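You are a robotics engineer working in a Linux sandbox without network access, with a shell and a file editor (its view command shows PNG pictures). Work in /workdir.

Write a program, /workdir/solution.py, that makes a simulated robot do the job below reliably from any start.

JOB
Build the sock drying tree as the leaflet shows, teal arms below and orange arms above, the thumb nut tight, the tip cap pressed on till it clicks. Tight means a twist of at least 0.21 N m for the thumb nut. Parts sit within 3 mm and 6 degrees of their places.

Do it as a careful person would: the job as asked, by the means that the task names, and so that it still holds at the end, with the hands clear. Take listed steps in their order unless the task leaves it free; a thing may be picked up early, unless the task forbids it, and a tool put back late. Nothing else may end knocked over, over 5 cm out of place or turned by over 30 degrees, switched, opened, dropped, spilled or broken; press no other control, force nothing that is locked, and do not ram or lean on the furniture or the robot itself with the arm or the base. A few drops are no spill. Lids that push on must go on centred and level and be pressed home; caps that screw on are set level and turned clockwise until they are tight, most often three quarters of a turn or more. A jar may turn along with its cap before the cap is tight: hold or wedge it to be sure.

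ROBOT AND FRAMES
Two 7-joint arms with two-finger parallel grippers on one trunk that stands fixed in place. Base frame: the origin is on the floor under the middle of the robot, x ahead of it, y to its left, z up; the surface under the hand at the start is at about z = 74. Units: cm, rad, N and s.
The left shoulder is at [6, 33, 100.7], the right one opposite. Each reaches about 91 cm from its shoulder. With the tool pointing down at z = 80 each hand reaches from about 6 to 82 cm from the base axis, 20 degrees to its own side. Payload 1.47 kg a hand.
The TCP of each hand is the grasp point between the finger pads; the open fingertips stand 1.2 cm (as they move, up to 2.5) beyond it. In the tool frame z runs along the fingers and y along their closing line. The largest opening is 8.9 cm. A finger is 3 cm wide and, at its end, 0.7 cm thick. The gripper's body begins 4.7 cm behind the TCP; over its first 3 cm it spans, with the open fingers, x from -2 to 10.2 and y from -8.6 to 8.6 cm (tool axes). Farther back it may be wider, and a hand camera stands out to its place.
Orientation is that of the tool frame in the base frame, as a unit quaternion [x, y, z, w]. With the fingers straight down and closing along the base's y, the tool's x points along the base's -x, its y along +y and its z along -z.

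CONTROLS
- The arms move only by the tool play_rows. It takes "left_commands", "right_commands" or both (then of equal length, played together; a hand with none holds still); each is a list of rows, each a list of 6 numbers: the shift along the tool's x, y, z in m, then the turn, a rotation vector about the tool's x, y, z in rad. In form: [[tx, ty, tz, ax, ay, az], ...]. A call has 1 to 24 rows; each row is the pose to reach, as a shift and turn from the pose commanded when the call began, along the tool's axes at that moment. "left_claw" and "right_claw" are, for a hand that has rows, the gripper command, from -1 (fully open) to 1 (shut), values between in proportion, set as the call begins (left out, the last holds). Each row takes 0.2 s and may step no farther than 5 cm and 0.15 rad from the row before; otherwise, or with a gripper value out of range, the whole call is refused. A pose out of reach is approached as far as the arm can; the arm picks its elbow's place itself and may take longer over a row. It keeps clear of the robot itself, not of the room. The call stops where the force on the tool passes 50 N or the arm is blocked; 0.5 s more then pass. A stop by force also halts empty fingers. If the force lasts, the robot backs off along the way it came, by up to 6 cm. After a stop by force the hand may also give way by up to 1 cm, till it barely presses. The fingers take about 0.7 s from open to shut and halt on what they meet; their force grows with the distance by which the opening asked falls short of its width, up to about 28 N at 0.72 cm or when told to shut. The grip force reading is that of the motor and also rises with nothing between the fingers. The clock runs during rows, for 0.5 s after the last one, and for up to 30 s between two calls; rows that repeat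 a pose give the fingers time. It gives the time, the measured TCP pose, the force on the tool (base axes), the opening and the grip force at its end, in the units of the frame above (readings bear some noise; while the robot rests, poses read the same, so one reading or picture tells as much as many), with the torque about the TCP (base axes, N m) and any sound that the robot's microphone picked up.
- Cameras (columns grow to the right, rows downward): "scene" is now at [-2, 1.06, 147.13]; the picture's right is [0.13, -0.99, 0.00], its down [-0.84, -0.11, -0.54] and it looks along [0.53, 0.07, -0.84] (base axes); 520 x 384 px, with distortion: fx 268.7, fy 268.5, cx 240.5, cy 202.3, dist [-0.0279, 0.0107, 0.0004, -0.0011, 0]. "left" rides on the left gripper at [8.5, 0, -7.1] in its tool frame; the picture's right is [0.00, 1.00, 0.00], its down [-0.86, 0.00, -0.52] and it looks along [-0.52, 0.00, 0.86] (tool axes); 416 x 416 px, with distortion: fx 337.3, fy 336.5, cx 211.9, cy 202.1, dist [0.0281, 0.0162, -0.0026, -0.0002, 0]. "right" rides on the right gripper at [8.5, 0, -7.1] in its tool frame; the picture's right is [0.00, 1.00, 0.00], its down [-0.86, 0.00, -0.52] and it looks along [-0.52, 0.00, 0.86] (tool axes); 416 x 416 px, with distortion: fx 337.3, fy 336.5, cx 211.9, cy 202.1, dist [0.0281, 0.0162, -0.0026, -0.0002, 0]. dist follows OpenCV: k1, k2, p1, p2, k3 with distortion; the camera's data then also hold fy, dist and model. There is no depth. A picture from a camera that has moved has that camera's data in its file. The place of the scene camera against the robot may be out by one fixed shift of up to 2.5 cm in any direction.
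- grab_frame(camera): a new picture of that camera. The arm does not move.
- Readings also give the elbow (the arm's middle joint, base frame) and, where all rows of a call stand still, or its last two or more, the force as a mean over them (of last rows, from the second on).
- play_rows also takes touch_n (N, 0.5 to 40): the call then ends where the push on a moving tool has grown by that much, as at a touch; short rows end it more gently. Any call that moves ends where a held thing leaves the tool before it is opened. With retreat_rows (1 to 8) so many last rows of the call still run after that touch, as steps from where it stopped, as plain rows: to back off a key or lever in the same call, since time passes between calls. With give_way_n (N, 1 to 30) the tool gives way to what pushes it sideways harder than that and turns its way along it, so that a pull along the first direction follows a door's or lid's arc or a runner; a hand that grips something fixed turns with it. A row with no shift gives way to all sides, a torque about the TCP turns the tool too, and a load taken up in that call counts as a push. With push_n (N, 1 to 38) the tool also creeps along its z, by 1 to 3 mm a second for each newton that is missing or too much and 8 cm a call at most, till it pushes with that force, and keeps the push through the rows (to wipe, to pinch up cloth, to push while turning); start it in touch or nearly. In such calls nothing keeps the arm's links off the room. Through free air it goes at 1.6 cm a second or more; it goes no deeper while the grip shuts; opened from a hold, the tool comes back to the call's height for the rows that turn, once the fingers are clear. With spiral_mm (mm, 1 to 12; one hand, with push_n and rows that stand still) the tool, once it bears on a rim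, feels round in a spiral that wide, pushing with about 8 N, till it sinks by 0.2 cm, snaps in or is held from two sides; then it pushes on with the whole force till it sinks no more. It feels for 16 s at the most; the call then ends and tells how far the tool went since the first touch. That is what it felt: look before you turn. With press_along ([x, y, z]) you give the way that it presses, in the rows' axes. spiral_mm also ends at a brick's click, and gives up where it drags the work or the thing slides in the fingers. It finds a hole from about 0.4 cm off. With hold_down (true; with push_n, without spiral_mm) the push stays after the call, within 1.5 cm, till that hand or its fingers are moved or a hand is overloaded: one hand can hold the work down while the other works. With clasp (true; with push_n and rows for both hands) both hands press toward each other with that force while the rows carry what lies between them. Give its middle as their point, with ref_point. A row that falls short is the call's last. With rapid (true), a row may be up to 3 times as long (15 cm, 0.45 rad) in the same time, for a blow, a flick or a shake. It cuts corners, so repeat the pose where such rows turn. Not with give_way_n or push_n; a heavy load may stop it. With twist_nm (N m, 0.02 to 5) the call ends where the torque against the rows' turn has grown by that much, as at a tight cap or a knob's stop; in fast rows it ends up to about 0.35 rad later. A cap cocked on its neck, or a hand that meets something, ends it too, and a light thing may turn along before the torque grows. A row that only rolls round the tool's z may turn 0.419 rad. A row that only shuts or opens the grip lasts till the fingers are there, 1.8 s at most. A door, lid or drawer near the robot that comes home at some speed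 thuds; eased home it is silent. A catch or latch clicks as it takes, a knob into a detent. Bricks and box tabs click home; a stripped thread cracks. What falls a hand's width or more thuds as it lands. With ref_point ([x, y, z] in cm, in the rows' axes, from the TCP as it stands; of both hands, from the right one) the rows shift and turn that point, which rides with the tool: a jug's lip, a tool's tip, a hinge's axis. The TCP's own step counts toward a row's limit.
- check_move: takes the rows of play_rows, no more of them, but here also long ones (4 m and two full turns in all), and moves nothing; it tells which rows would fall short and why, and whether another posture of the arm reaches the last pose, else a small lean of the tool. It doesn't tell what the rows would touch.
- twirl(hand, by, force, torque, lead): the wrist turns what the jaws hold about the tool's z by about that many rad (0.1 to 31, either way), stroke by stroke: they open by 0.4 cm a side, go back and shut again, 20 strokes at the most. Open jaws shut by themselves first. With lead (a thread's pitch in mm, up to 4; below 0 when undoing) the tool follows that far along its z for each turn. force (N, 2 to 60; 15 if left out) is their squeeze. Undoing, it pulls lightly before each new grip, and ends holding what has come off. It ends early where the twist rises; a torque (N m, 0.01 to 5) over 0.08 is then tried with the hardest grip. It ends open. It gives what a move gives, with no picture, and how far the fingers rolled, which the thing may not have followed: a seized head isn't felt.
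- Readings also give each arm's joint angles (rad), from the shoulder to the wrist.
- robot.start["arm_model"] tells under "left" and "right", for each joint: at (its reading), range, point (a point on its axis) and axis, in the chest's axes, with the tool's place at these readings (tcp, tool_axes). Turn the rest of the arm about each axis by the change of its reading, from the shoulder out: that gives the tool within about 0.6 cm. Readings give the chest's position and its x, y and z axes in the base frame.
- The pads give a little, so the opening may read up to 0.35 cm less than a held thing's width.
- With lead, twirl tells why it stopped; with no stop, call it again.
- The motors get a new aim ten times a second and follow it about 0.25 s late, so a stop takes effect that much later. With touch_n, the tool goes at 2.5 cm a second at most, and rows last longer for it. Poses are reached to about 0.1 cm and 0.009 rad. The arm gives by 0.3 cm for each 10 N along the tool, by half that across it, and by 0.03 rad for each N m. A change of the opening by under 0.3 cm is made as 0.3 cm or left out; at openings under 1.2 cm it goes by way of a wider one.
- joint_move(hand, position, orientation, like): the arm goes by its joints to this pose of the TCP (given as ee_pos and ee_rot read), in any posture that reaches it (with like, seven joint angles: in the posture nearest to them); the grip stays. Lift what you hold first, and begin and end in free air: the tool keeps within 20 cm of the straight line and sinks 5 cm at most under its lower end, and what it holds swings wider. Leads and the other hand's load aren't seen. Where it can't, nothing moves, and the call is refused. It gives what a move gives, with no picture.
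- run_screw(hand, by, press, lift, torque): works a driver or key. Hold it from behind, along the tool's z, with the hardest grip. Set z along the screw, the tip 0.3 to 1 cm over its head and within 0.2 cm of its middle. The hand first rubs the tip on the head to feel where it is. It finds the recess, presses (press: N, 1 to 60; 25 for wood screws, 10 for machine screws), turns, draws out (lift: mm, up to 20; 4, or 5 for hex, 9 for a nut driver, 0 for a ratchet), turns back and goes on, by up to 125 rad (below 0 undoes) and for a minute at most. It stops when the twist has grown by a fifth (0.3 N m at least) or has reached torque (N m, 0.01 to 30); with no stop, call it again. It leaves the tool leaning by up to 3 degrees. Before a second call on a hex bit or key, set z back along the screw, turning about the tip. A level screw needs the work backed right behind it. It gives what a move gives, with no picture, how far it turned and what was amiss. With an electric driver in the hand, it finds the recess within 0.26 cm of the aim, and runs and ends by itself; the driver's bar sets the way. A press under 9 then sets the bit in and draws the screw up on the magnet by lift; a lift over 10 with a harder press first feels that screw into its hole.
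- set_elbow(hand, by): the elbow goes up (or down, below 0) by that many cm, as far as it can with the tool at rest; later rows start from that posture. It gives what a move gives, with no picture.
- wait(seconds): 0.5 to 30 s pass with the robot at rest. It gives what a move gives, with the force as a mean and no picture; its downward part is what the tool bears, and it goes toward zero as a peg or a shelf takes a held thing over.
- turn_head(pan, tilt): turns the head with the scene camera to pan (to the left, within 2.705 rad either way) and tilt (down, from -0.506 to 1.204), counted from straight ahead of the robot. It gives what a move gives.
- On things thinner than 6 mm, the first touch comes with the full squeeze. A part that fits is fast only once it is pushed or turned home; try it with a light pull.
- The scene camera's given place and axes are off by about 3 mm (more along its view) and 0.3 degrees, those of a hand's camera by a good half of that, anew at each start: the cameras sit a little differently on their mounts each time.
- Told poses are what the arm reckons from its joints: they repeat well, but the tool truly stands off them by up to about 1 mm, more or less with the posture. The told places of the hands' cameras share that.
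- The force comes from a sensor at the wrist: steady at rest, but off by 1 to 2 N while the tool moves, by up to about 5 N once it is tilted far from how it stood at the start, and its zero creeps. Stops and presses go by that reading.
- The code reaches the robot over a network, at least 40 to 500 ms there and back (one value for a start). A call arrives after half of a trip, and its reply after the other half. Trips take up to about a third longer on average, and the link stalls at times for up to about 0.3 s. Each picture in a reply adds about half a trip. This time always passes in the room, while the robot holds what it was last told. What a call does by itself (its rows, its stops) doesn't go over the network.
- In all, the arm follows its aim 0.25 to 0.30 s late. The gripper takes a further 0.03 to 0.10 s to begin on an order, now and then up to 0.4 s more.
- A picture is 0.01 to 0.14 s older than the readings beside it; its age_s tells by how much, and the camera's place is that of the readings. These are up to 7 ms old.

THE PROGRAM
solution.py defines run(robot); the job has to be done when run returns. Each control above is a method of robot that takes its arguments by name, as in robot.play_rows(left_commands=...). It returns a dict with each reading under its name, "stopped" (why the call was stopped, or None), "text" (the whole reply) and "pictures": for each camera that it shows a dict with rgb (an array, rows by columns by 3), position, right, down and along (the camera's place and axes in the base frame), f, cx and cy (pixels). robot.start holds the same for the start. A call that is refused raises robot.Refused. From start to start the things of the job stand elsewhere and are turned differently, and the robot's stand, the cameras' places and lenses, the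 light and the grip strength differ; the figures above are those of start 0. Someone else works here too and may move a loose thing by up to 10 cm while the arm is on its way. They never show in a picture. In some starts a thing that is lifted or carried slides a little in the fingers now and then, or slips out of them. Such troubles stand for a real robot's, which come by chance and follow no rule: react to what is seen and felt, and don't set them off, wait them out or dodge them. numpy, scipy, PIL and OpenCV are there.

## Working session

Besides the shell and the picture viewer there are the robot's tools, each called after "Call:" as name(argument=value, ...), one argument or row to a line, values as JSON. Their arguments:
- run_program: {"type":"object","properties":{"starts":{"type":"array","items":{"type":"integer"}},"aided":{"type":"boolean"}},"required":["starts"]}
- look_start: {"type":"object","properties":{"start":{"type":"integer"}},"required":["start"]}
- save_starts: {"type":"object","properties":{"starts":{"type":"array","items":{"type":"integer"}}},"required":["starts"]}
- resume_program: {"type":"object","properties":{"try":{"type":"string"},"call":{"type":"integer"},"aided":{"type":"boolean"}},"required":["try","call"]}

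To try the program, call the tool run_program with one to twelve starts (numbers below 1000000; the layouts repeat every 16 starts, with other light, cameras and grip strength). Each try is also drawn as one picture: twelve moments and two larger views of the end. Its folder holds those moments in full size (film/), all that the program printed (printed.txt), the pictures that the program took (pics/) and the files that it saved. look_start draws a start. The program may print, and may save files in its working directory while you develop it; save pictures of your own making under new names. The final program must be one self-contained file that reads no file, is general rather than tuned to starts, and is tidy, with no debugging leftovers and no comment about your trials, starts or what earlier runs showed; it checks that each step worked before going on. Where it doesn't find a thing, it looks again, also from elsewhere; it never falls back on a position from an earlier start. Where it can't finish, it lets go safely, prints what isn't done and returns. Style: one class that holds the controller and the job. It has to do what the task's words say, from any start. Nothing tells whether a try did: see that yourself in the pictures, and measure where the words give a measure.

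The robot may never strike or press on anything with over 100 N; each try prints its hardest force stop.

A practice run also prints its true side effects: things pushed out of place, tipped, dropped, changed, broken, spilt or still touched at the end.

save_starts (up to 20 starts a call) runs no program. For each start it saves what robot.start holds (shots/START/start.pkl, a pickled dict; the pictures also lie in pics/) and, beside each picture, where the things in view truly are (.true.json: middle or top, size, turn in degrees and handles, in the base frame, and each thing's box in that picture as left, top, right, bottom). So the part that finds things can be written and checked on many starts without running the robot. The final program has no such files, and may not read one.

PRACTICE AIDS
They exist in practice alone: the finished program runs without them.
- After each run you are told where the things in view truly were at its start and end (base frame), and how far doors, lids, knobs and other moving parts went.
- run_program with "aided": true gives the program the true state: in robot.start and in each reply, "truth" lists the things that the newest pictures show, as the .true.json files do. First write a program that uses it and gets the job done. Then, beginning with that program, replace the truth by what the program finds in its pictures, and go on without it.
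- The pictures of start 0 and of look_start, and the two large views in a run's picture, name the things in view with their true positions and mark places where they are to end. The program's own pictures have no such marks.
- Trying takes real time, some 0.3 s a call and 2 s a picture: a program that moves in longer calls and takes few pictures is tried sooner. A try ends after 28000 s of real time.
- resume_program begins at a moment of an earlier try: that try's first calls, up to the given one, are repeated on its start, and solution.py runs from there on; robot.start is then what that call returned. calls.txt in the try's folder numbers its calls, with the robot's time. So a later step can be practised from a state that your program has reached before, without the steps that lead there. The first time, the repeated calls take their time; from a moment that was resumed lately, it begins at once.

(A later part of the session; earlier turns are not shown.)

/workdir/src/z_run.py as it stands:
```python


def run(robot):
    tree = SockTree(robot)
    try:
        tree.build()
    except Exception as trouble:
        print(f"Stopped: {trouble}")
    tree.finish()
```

```bash
cd /workdir && cp -r src src_p15 && rm -rf src && cp -r src_bak15 src && cat mk.py && python3 mk.py && cp solution.py final_063.py && wc solution.py && python3 -c "import ast;ast.parse(open('solution.py').read())" && diff final_060.py solution.py; grep -n "open(\|truth\|save\|imwrite\|print(" solution.py
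```

```text
import sys,glob,ast,re
src=''.join(open(f).read() for f in sorted(glob.glob('/workdir/src/[a-y]_*.py')))
open('/workdir/core.py','w').write(src)
if len(sys.argv)>1:
    out=src+'\n'+open('/workdir/dev.py').read()+'\n'+open(sys.argv[1]).read()
else:
    src=src[:src.index('\n    def note(self')]
    out=''.join(l for l in src.splitlines(True) if not l.strip().startswith('self.note('))+open('/workdir/src/z_run.py').read()
    assert 'note' not in out
    tree=ast.parse(out)
    words=re.findall(r'\w+',out)
    for n in ast.walk(tree):
        if isinstance(n,ast.FunctionDef):
            if words.count(n.name)<2 and n.name not in('__init__','run'): print('unused function',n.name)
            loads={x.id for x in ast.walk(n) if isinstance(x,ast.Name) and isinstance(x.ctx,ast.Load)}
            for v in ({x.id for x in ast.walk(n) if isinstance(x,ast.Name) and isinstance(x.ctx,ast.Store)}|{a.arg for a in n.args.args})-loads-{'_','self'}: print('unused',v,'in',n.name)
    for n in tree.body:
        if isinstance(n,ast.Assign):
            for x in ast.walk(n.targets[0]):
                if isinstance(x,ast.Name) and words.count(x.id)<2: print('unused const',x.id)
    print(len(out.splitlines()),'lines, longest',max(map(len,out.splitlines())))
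open('/workdir/solution.py','w').write(out)
compile(out,'solution.py','exec')
2160 lines, longest 163
  2160  14793 116314 solution.py
1837,1838c1837,1838
<         """How far the middle of each fitted arm lies to the left of its seat."""
<         return np.array([apply(inverse(self.seat_of(arm, lead)), self.middle(arm))[1] for arm in self.arms()])
---
>         """How far the middle of each fitted arm lies to the left of its seat, judged by its tip, where that shows nearly twice as large."""
>         return np.array([0.55 * apply(inverse(self.seat_of(arm, lead)) @ arm.pose, X * arm.shape.length)[1] for arm in self.arms()])
1869c1869
<     def straighten(self, lead):
---
>     def straighten(self, lead, limit=0.2):
1872c1872
<         for _ in range(9):
---
>         for attempt in range(9):
1874c1874
<             if gone or abs(errors[-4:].mean()) < 0.09 and np.abs(errors).max() < 0.18:
---
>             if gone or abs(errors[-4:].mean()) < 0.09 and np.abs(errors).max() < limit + 0.01 * attempt:
2013c2013
<         self.straighten(LATE_DRAG)
---
>         self.straighten(LATE_DRAG, 0.15)
2151:        print("Not done: " + ", ".join(undone) if undone else "The tree is built.")
2159:        print(f"Stopped: {trouble}")
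```

Call:
run_program(
  starts=[176,177,178,179,180,181,182,183,184,186,187,188],
)

```text
start 176: the program ran to its end; ended at 1722 s after 780 calls; force stops 0; side effects: none; picture: runs/063_start176/film.png
truly, at the start (base frame, cm): long spacer middle [50.8, 15.0, 78.9], turned -136.0 degrees; teal hub middle [53.6, 40.8, 76.0], turned 71.0 degrees; teal clip arm middle [31.3, 30.1, 77.3], turned -108.0 degrees; teal clip arm middle [36.8, 28.3, 77.5], turned 90.0 degrees; teal clip arm middle [43.7, 43.5, 76.6], turned 117.0 degrees; teal clip arm middle [45.8, 28.3, 77.5], turned 90.0 degrees; lock disc middle [54.3, 27.7, 76.3], turned -90.0 degrees; short spacer middle [57.1, 2.9, 77.7], turned -9.0 degrees; orange hub middle [57.5, -37.7, 75.5], turned 155.0 degrees; orange clip arm middle [32.3, -20.3, 77.5], turned -90.0 degrees; orange clip arm middle [36.5, -16.7, 77.4], turned -75.0 degrees; orange clip arm middle [38.8, -32.5, 76.9], turned -148.0 degrees; orange clip arm middle [43.0, -23.4, 77.2], turned -113.0 degrees; lock disc middle [54.3, -21.3, 76.3], turned -90.0 degrees; thumb nut middle [32.1, 17.7, 75.9], turned 95.0 degrees; yellow tip cap middle [32.2, 8.2, 76.2], turned 22.0 degrees
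truly, at the end (base frame, cm): long spacer middle [44.7, 3.3, 81.9], turned -11.0 degrees; teal hub middle [44.8, 3.2, 86.5], turned 180.0 degrees; teal clip arm middle [36.7, 3.2, 86.4], turned 180.0 degrees; teal clip arm middle [44.8, 11.2, 86.4], turned 90.0 degrees; teal clip arm middle [44.7, -4.9, 86.4], turned -90.0 degrees; teal clip arm middle [52.8, 3.1, 86.4], turned 0.0 degrees; lock disc middle [44.7, 3.1, 88.5], turned 14.0 degrees; short spacer middle [44.8, 3.2, 91.3], turned -150.0 degrees; orange hub middle [44.7, 3.2, 94.6], turned -90.0 degrees; orange clip arm middle [40.1, 7.8, 94.5], turned 135.0 degrees; orange clip arm middle [40.1, -1.5, 94.5], turned -135.0 degrees; orange clip arm middle [49.4, 7.8, 94.5], turned 45.0 degrees; orange clip arm middle [49.4, -1.5, 94.5], turned -45.0 degrees; lock disc middle [44.7, 3.1, 96.6], turned -24.0 degrees; thumb nut middle [44.7, 3.2, 97.6], turned -29.0 degrees; yellow tip cap middle [44.7, 3.2, 99.7], turned -23.0 degrees
The tree is built.

start 177: the program ran to its end; ended at 1634 s after 768 calls; force stops 0; side effects: none; picture: runs/063_start177/film.png
truly, at the start (base frame, cm): long spacer middle [57.7, 17.5, 75.4], turned 91.0 degrees; teal hub middle [53.4, 49.2, 75.5], turned 172.0 degrees; teal clip arm middle [27.3, 33.3, 77.5], turned 90.0 degrees; teal clip arm middle [31.8, 33.3, 77.5], turned 90.0 degrees; teal clip arm middle [36.3, 33.3, 77.5], turned 90.0 degrees; teal clip arm middle [44.3, 37.7, 76.9], turned 91.0 degrees; lock disc middle [49.3, 32.7, 76.3], turned -90.0 degrees; short spacer middle [46.0, -5.6, 77.7], turned 6.0 degrees; orange hub middle [30.7, -25.8, 76.0], turned -24.0 degrees; orange clip arm middle [27.3, -15.3, 77.5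], turned -90.0 degrees; orange clip arm middle [38.5, -16.1, 76.9], turned -26.0 degrees; orange clip arm middle [48.8, -34.4, 75.7], turned 59.0 degrees; orange clip arm middle [48.3, -24.4, 76.9], turned 137.0 degrees; lock disc middle [49.3, -16.3, 76.3], turned -90.0 degrees; thumb nut middle [30.9, -6.3, 75.9], turned 50.0 degrees; yellow tip cap middle [40.0, -8.3, 76.2], turned 135.0 degrees
truly, at the end (base frame, cm): long spacer middle [39.8, 8.2, 81.9], turned 105.0 degrees; teal hub middle [39.8, 8.2, 86.5], turned -90.0 degrees; teal clip arm middle [31.7, 8.2, 86.4], turned -180.0 degrees; teal clip arm middle [39.7, 16.2, 86.4], turned 90.0 degrees; teal clip arm middle [47.8, 8.2, 86.4], turned 0.0 degrees; teal clip arm middle [39.8, 0.1, 86.4], turned -90.0 degrees; lock disc middle [39.8, 8.1, 88.5], turned 11.0 degrees; short spacer middle [39.8, 8.2, 91.3], turned -99.0 degrees; orange hub middle [39.8, 8.2, 94.6], turned 90.0 degrees; orange clip arm middle [44.5, 3.6, 94.5], turned -44.0 degrees; orange clip arm middle [35.2, 3.5, 94.5], turned -135.0 degrees; orange clip arm middle [44.4, 12.9, 94.5], turned 45.0 degrees; orange clip arm middle [35.1, 12.8, 94.5], turned 135.0 degrees; lock disc middle [39.8, 8.2, 96.6], turned -24.0 degrees; thumb nut middle [39.8, 8.2, 97.6], turned 60.0 degrees; yellow tip cap middle [39.8, 8.2, 99.7], turned -108.0 degrees
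The tree is built.

start 178: the program ran to its end; ended at 1645 s after 878 calls; force stops 0; side effects: none; picture: runs/063_start178/film.png
truly, at the start (base frame, cm): long spacer middle [56.6, 21.6, 78.9], turned 131.0 degrees; teal hub middle [55.2, 46.3, 76.0], turned 123.0 degrees; teal clip arm middle [37.3, 33.3, 77.5], turned 90.0 degrees; teal clip arm middle [41.8, 33.3, 77.5], turned 90.0 degrees; teal clip arm middle [46.3, 33.3, 77.5], turned 90.0 degrees; teal clip arm middle [42.5, 45.6, 76.9], turned -139.0 degrees; lock disc middle [59.3, 32.7, 76.3], turned -90.0 degrees; short spacer middle [60.7, -4.8, 77.7], turned -117.0 degrees; orange hub middle [51.3, -27.2, 76.0], turned 87.0 degrees; orange clip arm middle [37.3, -15.3, 77.5], turned -90.0 degrees; orange clip arm middle [49.3, -14.0, 77.4], turned -94.0 degrees; orange clip arm middle [61.5, -34.0, 75.7], turned -6.0 degrees; orange clip arm middle [35.2, -24.3, 76.8], turned 161.0 degrees; lock disc middle [59.3, -16.3, 76.3], turned -90.0 degrees; thumb nut middle [37.9, 4.8, 75.9], turned -145.0 degrees; yellow tip cap middle [48.6, -6.7, 76.2], turned -168.0 degrees
truly, at the end (base frame, cm): long spacer middle [49.9, 8.2, 81.9], turned -100.0 degrees; teal hub middle [49.8, 8.2, 86.5], turned 180.0 degrees; teal clip arm middle [49.8, 0.2, 86.4], turned -90.0 degrees; teal clip arm middle [49.8, 16.3, 86.4], turned 90.0 degrees; teal clip arm middle [57.9, 8.1, 86.4], turned -1.0 degrees; teal clip arm middle [41.7, 8.2, 86.4], turned -180.0 degrees; lock disc middle [49.8, 8.3, 96.6], turned -102.0 degrees; short spacer middle [49.8, 8.2, 91.3], turned 27.0 degrees; orange hub middle [49.8, 8.2, 94.6], turned -91.0 degrees; orange clip arm middle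 [54.3, 3.4, 94.5], turned -46.0 degrees; orange clip arm middle [45.1, 3.6, 94.5], turned -135.0 degrees; orange clip arm middle [45.2, 12.9, 94.5], turned 134.0 degrees; orange clip arm middle [54.5, 12.7, 94.5], turned 44.0 degrees; lock disc middle [49.8, 8.3, 88.5], turned 77.0 degrees; thumb nut middle [49.8, 8.2, 97.6], turned -101.0 degrees; yellow tip cap middle [49.8, 8.2, 99.7], turned 127.0 degrees
The tree is built.

start 179: the program ran to its end; ended at 1526 s after 851 calls; force stops 0; side effects: none; picture: runs/063_start179/film.png
truly, at the start (base frame, cm): long spacer middle [61.1, 5.4, 77.7], turned -167.0 degrees; teal hub middle [35.3, 45.1, 76.0], turned 27.0 degrees; teal clip arm middle [32.3, 33.3, 77.5], turned 90.0 degrees; teal clip arm middle [36.8, 33.3, 77.5], turned 90.0 degrees; teal clip arm middle [51.5, 48.0, 76.6], turned 107.0 degrees; teal clip arm middle [45.8, 33.3, 77.5], turned 90.0 degrees; lock disc middle [54.3, 32.7, 76.3], turned -90.0 degrees; short spacer middle [51.8, -7.3, 77.7], turned 126.0 degrees; orange hub middle [54.0, -29.1, 76.0], turned -111.0 degrees; orange clip arm middle [35.0, -26.2, 76.9], turned 41.0 degrees; orange clip arm middle [34.1, -18.6, 76.9], turned -177.0 degrees; orange clip arm middle [47.1, -22.3, 76.9], turned 0.0 degrees; orange clip arm middle [45.8, -15.3, 77.5], turned -90.0 degrees; lock disc middle [54.3, -16.3, 76.3], turned -90.0 degrees; thumb nut middle [42.8, -3.3, 75.9], turned 171.0 degrees; yellow tip cap middle [30.9, 13.0, 76.2], turned 49.0 degrees
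truly, at the end (base frame, cm): long spacer middle [44.8, 8.3, 81.9], turned -38.0 degrees; teal hub middle [44.8, 8.2, 86.5], turned -90.0 degrees; teal clip arm middle [36.7, 8.2, 86.4], turned 180.0 degrees; teal clip arm middle [44.7, 16.3, 86.4], turned 90.0 degrees; teal clip arm middle [44.8, 0.2, 86.4], turned -90.0 degrees; teal clip arm middle [52.8, 8.2, 86.4], turned 0.0 degrees; lock disc middle [44.7, 8.1, 88.5], turned 14.0 degrees; short spacer middle [44.7, 8.2, 91.3], turned -128.0 degrees; orange hub middle [44.7, 8.2, 94.6], turned 90.0 degrees; orange clip arm middle [40.0, 3.6, 94.5], turned -135.0 degrees; orange clip arm middle [49.3, 3.5, 94.5], turned -45.0 degrees; orange clip arm middle [40.0, 12.8, 94.5], turned 135.0 degrees; orange clip arm middle [49.4, 12.9, 94.5], turned 45.0 degrees; lock disc middle [44.8, 8.1, 96.6], turned -145.0 degrees; thumb nut middle [44.8, 8.2, 97.6], turned 144.0 degrees; yellow tip cap middle [44.8, 8.2, 99.7], turned 0.0 degrees
The tree is built.

start 180: the program ran to its end; ended at 1374 s after 760 calls; force stops 0; side effects: none; picture: runs/063_start180/film.png
truly, at the start (base frame, cm): long spacer middle [66.2, -7.1, 77.7], turned -31.0 degrees; teal hub middle [47.1, 37.5, 75.9], turned -82.0 degrees; teal clip arm middle [37.3, 23.3, 77.5], turned 90.0 degrees; teal clip arm middle [41.8, 23.3, 77.5], turned 90.0 degrees; teal clip arm middle [46.3, 23.3, 77.5], turned 90.0 degrees; teal clip arm middle [50.8, 23.3, 77.5], turned 90.0 degrees; lock disc middle [59.3, 22.7, 76.3], turned -90.0 degrees; short spacer middle [66.9, 0.4, 76.5], turned -127.0 degrees; orange hub middle [55.8, -36.2, 76.0], turned -149.0 degrees; orange clip arm middle [37.3, -25.3, 77.5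], turned -90.0 degrees; orange clip arm middle [41.8, -25.3, 77.5], turned -90.0 degrees; orange clip arm middle [46.3, -25.3, 77.5], turned -90.0 degrees; orange clip arm middle [50.8, -25.3, 77.5], turned -90.0 degrees; lock disc middle [59.3, -26.3, 76.3], turned -90.0 degrees; thumb nut middle [35.2, -3.5, 75.9], turned -6.0 degrees; yellow tip cap middle [35.0, 5.0, 76.2], turned 171.0 degrees
truly, at the end (base frame, cm): long spacer middle [49.9, -1.8, 81.9], turned 108.0 degrees; teal hub middle [49.8, -1.8, 86.5], turned 0.0 degrees; teal clip arm middle [41.7, -1.8, 86.4], turned -180.0 degrees; teal clip arm middle [49.8, 6.3, 86.4], turned 90.0 degrees; teal clip arm middle [49.8, -9.9, 86.4], turned -90.0 degrees; teal clip arm middle [57.9, -1.8, 86.4], turned 0.0 degrees; lock disc middle [49.9, -1.8, 88.5], turned -76.0 degrees; short spacer middle [49.8, -1.9, 91.3], turned -131.0 degrees; orange hub middle [49.8, -1.8, 94.6], turned 1.0 degrees; orange clip arm middle [45.0, 2.8, 94.5], turned 136.0 degrees; orange clip arm middle [54.5, -6.4, 94.5], turned -44.0 degrees; orange clip arm middle [45.2, -6.5, 94.5], turned -134.0 degrees; orange clip arm middle [54.3, 2.9, 94.5], turned 46.0 degrees; lock disc middle [49.8, -1.8, 96.6], turned -8.0 degrees; thumb nut middle [49.8, -1.8, 97.6], turned 6.0 degrees; yellow tip cap middle [49.8, -1.8, 99.7], turned -115.0 degrees
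The tree is built.

start 181: the program ran to its end; ended at 1476 s after 805 calls; force stops 0; side effects: none; picture: runs/063_start181/film.png
truly, at the start (base frame, cm): long spacer middle [62.4, 14.0, 78.9], turned -177.0 degrees; teal hub middle [60.6, 36.2, 76.0], turned 23.0 degrees; teal clip arm middle [37.3, 23.3, 77.5], turned 90.0 degrees; teal clip arm middle [47.8, 39.0, 76.6], turned 72.0 degrees; teal clip arm middle [46.3, 23.3, 77.5], turned 90.0 degrees; teal clip arm middle [50.8, 23.3, 77.5], turned 90.0 degrees; lock disc middle [59.3, 22.7, 76.3], turned -90.0 degrees; short spacer middle [68.7, 4.9, 75.4], turned 96.0 degrees; orange hub middle [60.5, -43.5, 75.4], turned 175.0 degrees; orange clip arm middle [37.3, -25.3, 77.5], turned -90.0 degrees; orange clip arm middle [46.7, -36.2, 76.9], turned -87.0 degrees; orange clip arm middle [46.7, -21.2, 77.2], turned -74.0 degrees; orange clip arm middle [52.0, -31.2, 77.4], turned -75.0 degrees; lock disc middle [59.3, -26.3, 76.3], turned -90.0 degrees; thumb nut middle [35.5, 7.3, 75.9], turned 17.0 degrees; yellow tip cap middle [37.3, -6.6, 76.2], turned 69.0 degrees
truly, at the end (base frame, cm): long spacer middle [49.8, -1.8, 81.9], turned -69.0 degrees; teal hub middle [49.8, -1.8, 86.5], turned 90.0 degrees; teal clip arm middle [49.8, 6.3, 86.4], turned 90.0 degrees; teal clip arm middle [41.7, -1.9, 86.4], turned -180.0 degrees; teal clip arm middle [49.8, -9.9, 86.4], turned -90.0 degrees; teal clip arm middle [57.8, -1.9, 86.4], turned -1.0 degrees; lock disc middle [49.8, -1.7, 96.6], turned -177.0 degrees; short spacer middle [49.7, -1.7, 91.3], turned 160.0 degrees; orange hub middle [49.8, -1.8, 94.6], turned 0.0 degrees; orange clip arm middle [45.3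, 2.9, 94.5], turned 133.0 degrees; orange clip arm middle [54.5, -6.5, 94.5], turned -45.0 degrees; orange clip arm middle [45.1, -6.4, 94.5], turned -136.0 degrees; orange clip arm middle [54.4, 2.8, 94.5], turned 45.0 degrees; lock disc middle [49.8, -1.8, 88.5], turned 59.0 degrees; thumb nut middle [49.8, -1.8, 97.6], turned 124.0 degrees; yellow tip cap middle [49.8, -1.8, 99.7], turned 84.0 degrees
The tree is built.

start 182: the program ran to its end; ended at 1717 s after 904 calls; force stops 0; side effects: none; picture: runs/063_start182/film.png
truly, at the start (base frame, cm): long spacer middle [53.4, 20.9, 78.9], turned 151.0 degrees; teal hub middle [49.6, 40.0, 76.0], turned -93.0 degrees; teal clip arm middle [26.7, 34.0, 77.6], turned -80.0 degrees; teal clip arm middle [37.6, 37.8, 76.9], turned -179.0 degrees; teal clip arm middle [36.3, 28.3, 77.5], turned 90.0 degrees; teal clip arm middle [40.8, 28.3, 77.5], turned 90.0 degrees; lock disc middle [49.3, 27.7, 76.3], turned -90.0 degrees; short spacer middle [58.2, 0.3, 75.4], turned 96.0 degrees; orange hub middle [54.9, -35.6, 75.7], turned -124.0 degrees; orange clip arm middle [27.3, -20.3, 77.5], turned -90.0 degrees; orange clip arm middle [31.8, -20.3, 77.5], turned -90.0 degrees; orange clip arm middle [27.6, -31.1, 76.9], turned -150.0 degrees; orange clip arm middle [44.6, -18.5, 76.9], turned -89.0 degrees; lock disc middle [49.3, -21.3, 76.3], turned -90.0 degrees; thumb nut middle [26.8, 8.4, 75.9], turned 153.0 degrees; yellow tip cap middle [21.5, 22.2, 75.0], turned -107.0 degrees
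truly, at the end (base frame, cm): long spacer middle [39.8, 3.2, 81.9], turned -103.0 degrees; teal hub middle [39.8, 3.2, 86.5], turned 0.0 degrees; teal clip arm middle [31.7, 3.2, 86.4], turned -180.0 degrees; teal clip arm middle [39.7, -4.8, 86.4], turned -91.0 degrees; teal clip arm middle [39.7, 11.3, 86.4], turned 91.0 degrees; teal clip arm middle [47.9, 3.2, 86.4], turned 0.0 degrees; lock disc middle [39.8, 3.1, 96.6], turned -56.0 degrees; short spacer middle [39.7, 3.2, 91.3], turned -166.0 degrees; orange hub middle [39.8, 3.2, 94.6], turned -90.0 degrees; orange clip arm middle [44.5, 7.8, 94.5], turned 44.0 degrees; orange clip arm middle [44.4, -1.5, 94.5], turned -46.0 degrees; orange clip arm middle [35.2, 7.9, 94.5], turned 135.0 degrees; orange clip arm middle [35.1, -1.4, 94.5], turned -135.0 degrees; lock disc middle [39.8, 3.3, 88.5], turned -17.0 degrees; thumb nut middle [39.8, 3.2, 97.6], turned -23.0 degrees; yellow tip cap middle [39.8, 3.2, 99.7], turned 149.0 degrees
The tree is built.

start 183: the program ran to its end; ended at 1410 s after 792 calls; force stops 0; side effects: none; picture: runs/063_start183/film.png
truly, at the start (base frame, cm): long spacer middle [60.6, 29.0, 77.7], turned -81.0 degrees; teal hub middle [50.5, 49.5, 75.5], turned 93.0 degrees; teal clip arm middle [62.1, 44.0, 75.1], turned 48.0 degrees; teal clip arm middle [36.8, 33.3, 77.5], turned 90.0 degrees; teal clip arm middle [41.3, 33.3, 77.5], turned 90.0 degrees; teal clip arm middle [45.8, 33.3, 77.5], turned 90.0 degrees; lock disc middle [54.3, 32.7, 76.3], turned -90.0 degrees; short spacer middle [58.2, 5.3, 77.7], turned -159.0 degrees; orange hub middle [61.1, -32.6, 74.8], turned -77.0 degrees; orange clip arm middle [36.7, -17.3,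 77.5], turned 70.0 degrees; orange clip arm middle [44.4, -28.8, 76.9], turned 74.0 degrees; orange clip arm middle [60.9, -13.4, 75.7], turned -101.0 degrees; orange clip arm middle [57.4, -25.8, 76.9], turned 180.0 degrees; lock disc middle [54.3, -16.3, 76.3], turned -90.0 degrees; thumb nut middle [28.0, 34.0, 75.5], turned 132.0 degrees; yellow tip cap middle [30.3, 8.9, 76.2], turned -51.0 degrees
truly, at the end (base frame, cm): long spacer middle [44.8, 8.2, 81.9], turned 19.0 degrees; teal hub middle [44.7, 8.2, 86.5], turned 180.0 degrees; teal clip arm middle [52.8, 8.2, 86.4], turned 0.0 degrees; teal clip arm middle [36.7, 8.3, 86.4], turned 179.0 degrees; teal clip arm middle [44.7, 0.1, 86.4], turned -90.0 degrees; teal clip arm middle [44.8, 16.3, 86.4], turned 90.0 degrees; lock disc middle [44.8, 8.2, 96.6], turned -100.0 degrees; short spacer middle [44.8, 8.2, 91.3], turned 151.0 degrees; orange hub middle [44.8, 8.2, 94.6], turned 91.0 degrees; orange clip arm middle [49.4, 3.5, 94.5], turned -45.0 degrees; orange clip arm middle [49.3, 12.9, 94.5], turned 46.0 degrees; orange clip arm middle [40.2, 3.5, 94.5], turned -134.0 degrees; orange clip arm middle [40.2, 12.9, 94.5], turned 133.0 degrees; lock disc middle [44.7, 8.3, 88.5], turned -76.0 degrees; thumb nut middle [44.8, 8.2, 97.6], turned 19.0 degrees; yellow tip cap middle [44.8, 8.2, 99.7], turned -21.0 degrees
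The tree is built.

start 184: the program ran to its end; ended at 1555 s after 794 calls; force stops 0; side effects: none; picture: runs/063_start184/film.png
truly, at the start (base frame, cm): long spacer middle [56.0, 19.1, 77.7], turned 140.0 degrees; teal hub middle [49.3, 36.7, 76.0], turned -90.0 degrees; teal clip arm middle [55.8, 30.2, 75.7], turned -102.0 degrees; teal clip arm middle [31.8, 28.3, 77.5], turned 90.0 degrees; teal clip arm middle [37.5, 47.1, 74.5], turned -169.0 degrees; teal clip arm middle [53.6, 45.0, 75.7], turned -162.0 degrees; lock disc middle [49.3, 27.7, 76.3], turned -90.0 degrees; short spacer middle [57.1, -6.4, 75.4], turned 97.0 degrees; orange hub middle [56.2, -33.4, 75.5], turned 119.0 degrees; orange clip arm middle [27.1, -21.4, 77.5], turned 89.0 degrees; orange clip arm middle [31.8, -20.3, 77.5], turned -90.0 degrees; orange clip arm middle [38.7, -33.3, 76.9], turned 157.0 degrees; orange clip arm middle [35.2, -21.8, 77.5], turned 77.0 degrees; lock disc middle [49.3, -21.3, 76.3], turned -90.0 degrees; thumb nut middle [30.3, 18.6, 75.9], turned -17.0 degrees; yellow tip cap middle [24.2, -11.8, 76.2], turned -123.0 degrees
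truly, at the end (base frame, cm): long spacer middle [39.6, 3.2, 81.9], turned -122.0 degrees; teal hub middle [39.6, 3.3, 86.5], turned 2.0 degrees; teal clip arm middle [39.6, -4.8, 86.4], turned -91.0 degrees; teal clip arm middle [31.6, 3.2, 86.4], turned -180.0 degrees; teal clip arm middle [47.7, 3.4, 86.4], turned 0.0 degrees; teal clip arm middle [39.5, 11.3, 86.4], turned 91.0 degrees; lock disc middle [39.6, 3.2, 88.5], turned 1.0 degrees; short spacer middle [39.6, 3.3, 91.3], turned 7.0 degrees; orange hub middle [39.6, 3.2, 94.6], turned 178.0 degrees; orange clip arm middle [34.9, 7.8, 94.5], turned 137.0 degrees; orange clip arm middle [35.1, -1.5, 94.5], turned -133.0 degrees; orange clip arm middle [44.3, 7.8, 94.5], turned 45.0 degrees; orange clip arm middle [44.2, -1.5, 94.5], turned -46.0 degrees; lock disc middle [39.7, 3.3, 96.6], turned -111.0 degrees; thumb nut middle [39.6, 3.2, 97.6], turned 160.0 degrees; yellow tip cap middle [39.6, 3.2, 99.7], turned -108.0 degrees
The tree is built.

start 186: the program ran to its end; ended at 1809 s after 884 calls; force stops 0; side effects: none; picture: runs/063_start186/film.png
truly, at the start (base frame, cm): long spacer middle [55.4, 20.9, 77.7], turned 79.0 degrees; teal hub middle [38.8, 41.3, 76.0], turned 80.0 degrees; teal clip arm middle [27.3, 28.3, 77.5], turned 90.0 degrees; teal clip arm middle [31.8, 28.3, 77.5], turned 90.0 degrees; teal clip arm middle [52.2, 39.3, 76.9], turned 99.0 degrees; teal clip arm middle [40.8, 28.3, 77.5], turned 90.0 degrees; lock disc middle [49.3, 27.7, 76.3], turned -90.0 degrees; short spacer middle [57.0, -2.0, 75.4], turned 88.0 degrees; orange hub middle [45.0, -37.5, 75.6], turned 171.0 degrees; orange clip arm middle [36.5, -19.8, 77.5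], turned -96.0 degrees; orange clip arm middle [56.5, -28.8, 75.7], turned -106.0 degrees; orange clip arm middle [36.0, -35.3, 76.8], turned -130.0 degrees; orange clip arm middle [27.3, -21.2, 77.5], turned 93.0 degrees; lock disc middle [49.3, -21.3, 76.3], turned -90.0 degrees; thumb nut middle [23.0, 0.0, 75.4], turned 146.0 degrees; yellow tip cap middle [28.4, 10.5, 76.2], turned -122.0 degrees
truly, at the end (base frame, cm): long spacer middle [39.8, 3.2, 81.9], turned 157.0 degrees; teal hub middle [39.8, 3.2, 86.5], turned 90.0 degrees; teal clip arm middle [31.7, 3.2, 86.4], turned 180.0 degrees; teal clip arm middle [39.8, 11.3, 86.4], turned 90.0 degrees; teal clip arm middle [39.7, -4.9, 86.4], turned -91.0 degrees; teal clip arm middle [47.9, 3.1, 86.5], turned 0.0 degrees; lock disc middle [39.8, 3.1, 96.6], turned -101.0 degrees; short spacer middle [39.8, 3.1, 91.3], turned -75.0 degrees; orange hub middle [39.8, 3.2, 94.6], turned 0.0 degrees; orange clip arm middle [44.4, 7.8, 94.5], turned 44.0 degrees; orange clip arm middle [35.1, -1.5, 94.5], turned -135.0 degrees; orange clip arm middle [44.4, -1.5, 94.5], turned -45.0 degrees; orange clip arm middle [35.1, 7.8, 94.5], turned 135.0 degrees; lock disc middle [39.8, 3.2, 88.5], turned -75.0 degrees; thumb nut middle [39.8, 3.2, 97.6], turned 159.0 degrees; yellow tip cap middle [39.8, 3.2, 99.7], turned -89.0 degrees
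The tree is built.

start 187: the program ran to its end; ended at 1497 s after 796 calls; force stops 0; side effects: none; picture: runs/063_start187/film.png
truly, at the start (base frame, cm): long spacer middle [62.2, 20.0, 78.9], turned -2.0 degrees; teal hub middle [64.7, 44.2, 75.7], turned 24.0 degrees; teal clip arm middle [37.3, 33.3, 77.5], turned 90.0 degrees; teal clip arm middle [59.0, 51.2, 75.7], turned -10.0 degrees; teal clip arm middle [43.0, 46.1, 76.9], turned -161.0 degrees; teal clip arm middle [50.8, 33.3, 77.5], turned 90.0 degrees; lock disc middle [59.3, 32.7, 76.3], turned -90.0 degrees; short spacer middle [67.1, -5.3, 75.4], turned -90.0 degrees; orange hub middle [64.2, -26.4, 75.9], turned 12.0 degrees; orange clip arm middle [57.1, -33.2, 75.7], turned 164.0 degrees; orange clip arm middle [41.8, -15.3, 77.5], turned -90.0 degrees; orange clip arm middle [46.3, -15.3, 77.5], turned -90.0 degrees; orange clip arm middle [45.5, -23.4, 76.9], turned 14.0 degrees; lock disc middle [59.3, -16.3, 76.3], turned -90.0 degrees; thumb nut middle [37.5, -5.8, 75.9], turned 2.0 degrees; yellow tip cap middle [35.3, 9.6, 76.2], turned 80.0 degrees
truly, at the end (base frame, cm): long spacer middle [49.8, 8.3, 81.9], turned 116.0 degrees; teal hub middle [49.7, 8.2, 86.5], turned 0.0 degrees; teal clip arm middle [49.7, 16.3, 86.4], turned 90.0 degrees; teal clip arm middle [49.7, 0.1, 86.4], turned -90.0 degrees; teal clip arm middle [41.6, 8.2, 86.5], turned -180.0 degrees; teal clip arm middle [57.8, 8.1, 86.4], turned -1.0 degrees; lock disc middle [49.8, 8.3, 96.6], turned -103.0 degrees; short spacer middle [49.7, 8.2, 91.3], turned 178.0 degrees; orange hub middle [49.8, 8.2, 94.6], turned 90.0 degrees; orange clip arm middle [45.2, 12.9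, 94.5], turned 134.0 degrees; orange clip arm middle [54.4, 3.5, 94.5], turned -45.0 degrees; orange clip arm middle [45.1, 3.6, 94.5], turned -136.0 degrees; orange clip arm middle [54.4, 12.8, 94.5], turned 45.0 degrees; lock disc middle [49.8, 8.2, 88.5], turned 73.0 degrees; thumb nut middle [49.8, 8.2, 97.6], turned 40.0 degrees; yellow tip cap middle [49.8, 8.2, 99.7], turned -10.0 degrees
The tree is built.

start 188: the program ran to its end; ended at 2144 s after 872 calls; force stops 0; side effects: none; picture: runs/063_start188/film.png
truly, at the start (base frame, cm): long spacer middle [60.7, 22.3, 77.7], turned -52.0 degrees; teal hub middle [60.6, 47.3, 75.5], turned 26.0 degrees; teal clip arm middle [31.3, 38.3, 77.5], turned -87.0 degrees; teal clip arm middle [36.8, 33.3, 77.5], turned 90.0 degrees; teal clip arm middle [41.3, 33.3, 77.5], turned 90.0 degrees; teal clip arm middle [46.0, 43.3, 76.9], turned -164.0 degrees; lock disc middle [54.3, 32.7, 76.3], turned -90.0 degrees; short spacer middle [57.5, -5.9, 77.7], turned 103.0 degrees; orange hub middle [44.9, -28.2, 76.0], turned -130.0 degrees; orange clip arm middle [36.6, -28.4, 76.9], turned 107.0 degrees; orange clip arm middle [31.7, -22.7, 77.3], turned -91.0 degrees; orange clip arm middle [48.0, -18.4, 75.7], turned -90.0 degrees; orange clip arm middle [61.9, -25.6, 75.7], turned -41.0 degrees; lock disc middle [54.3, -16.3, 76.3], turned -90.0 degrees; thumb nut middle [47.5, -7.0, 75.9], turned -60.0 degrees; yellow tip cap middle [39.6, -5.3, 76.2], turned 161.0 degrees
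truly, at the end (base frame, cm): long spacer middle [44.9, 8.3, 81.9], turned 45.0 degrees; teal hub middle [44.8, 8.2, 86.5], turned 0.0 degrees; teal clip arm middle [36.7, 8.3, 86.4], turned 180.0 degrees; teal clip arm middle [44.8, 16.3, 86.4], turned 90.0 degrees; teal clip arm middle [52.9, 8.2, 86.5], turned 0.0 degrees; teal clip arm middle [44.7, 0.2, 86.4], turned -91.0 degrees; lock disc middle [44.8, 8.1, 96.6], turned 170.0 degrees; short spacer middle [44.8, 8.3, 91.3], turned -110.0 degrees; orange hub middle [44.8, 8.2, 94.6], turned -1.0 degrees; orange clip arm middle [40.1, 3.6, 94.5], turned -136.0 degrees; orange clip arm middle [49.3, 3.5, 94.5], turned -46.0 degrees; orange clip arm middle [40.2, 12.9, 94.5], turned 134.0 degrees; orange clip arm middle [49.5, 12.7, 94.5], turned 44.0 degrees; lock disc middle [44.7, 8.3, 88.5], turned -17.0 degrees; thumb nut middle [44.8, 8.2, 97.6], turned 87.0 degrees; yellow tip cap middle [44.8, 8.2, 99.7], turned 146.0 degrees
The tree is built.
```

```bash
cd /workdir && ls runs/063_start188 && tail -40 runs/063_start188/calls.txt | cut -c1-260
```

```text
calls.txt
film
film.png
pics
printed.txt
solution.py
833 2061.5 s check_move
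834 2063.8 s play_rows
835 2064.4 s grab_frame
836 2068.0 s play_rows
837 2070.1 s play_rows
838 2072.2 s play_rows
839 2072.7 s check_move
840 2077.2 s play_rows
841 2077.7 s grab_frame
842 2079.5 s play_rows
843 2080.8 s play_rows
844 2083.8 s play_rows
845 2085.2 s play_rows
846 2087.1 s play_rows
847 2088.7 s play_rows
848 2090.8 s play_rows
849 2091.3 s grab_frame
850 2093.7 s joint_move
851 2094.3 s check_move
852 2099.1 s play_rows
853 2099.8 s grab_frame
854 2101.8 s joint_move
855 2102.5 s check_move
856 2106.5 s play_rows
857 2107.0 s grab_frame
858 2112.0 s play_rows
859 2112.6 s check_move
860 2114.5 s play_rows
861 2116.0 s play_rows
862 2118.8 s play_rows
863 2121.4 s play_rows
864 2124.1 s play_rows
865 2126.9 s play_rows
866 2129.6 s play_rows
867 2131.5 s play_rows
868 2133.7 s play_rows
869 2134.3 s grab_frame
870 2135.9 s check_move
871 2141.3 s play_rows
872 2143.6 s joint_move
```

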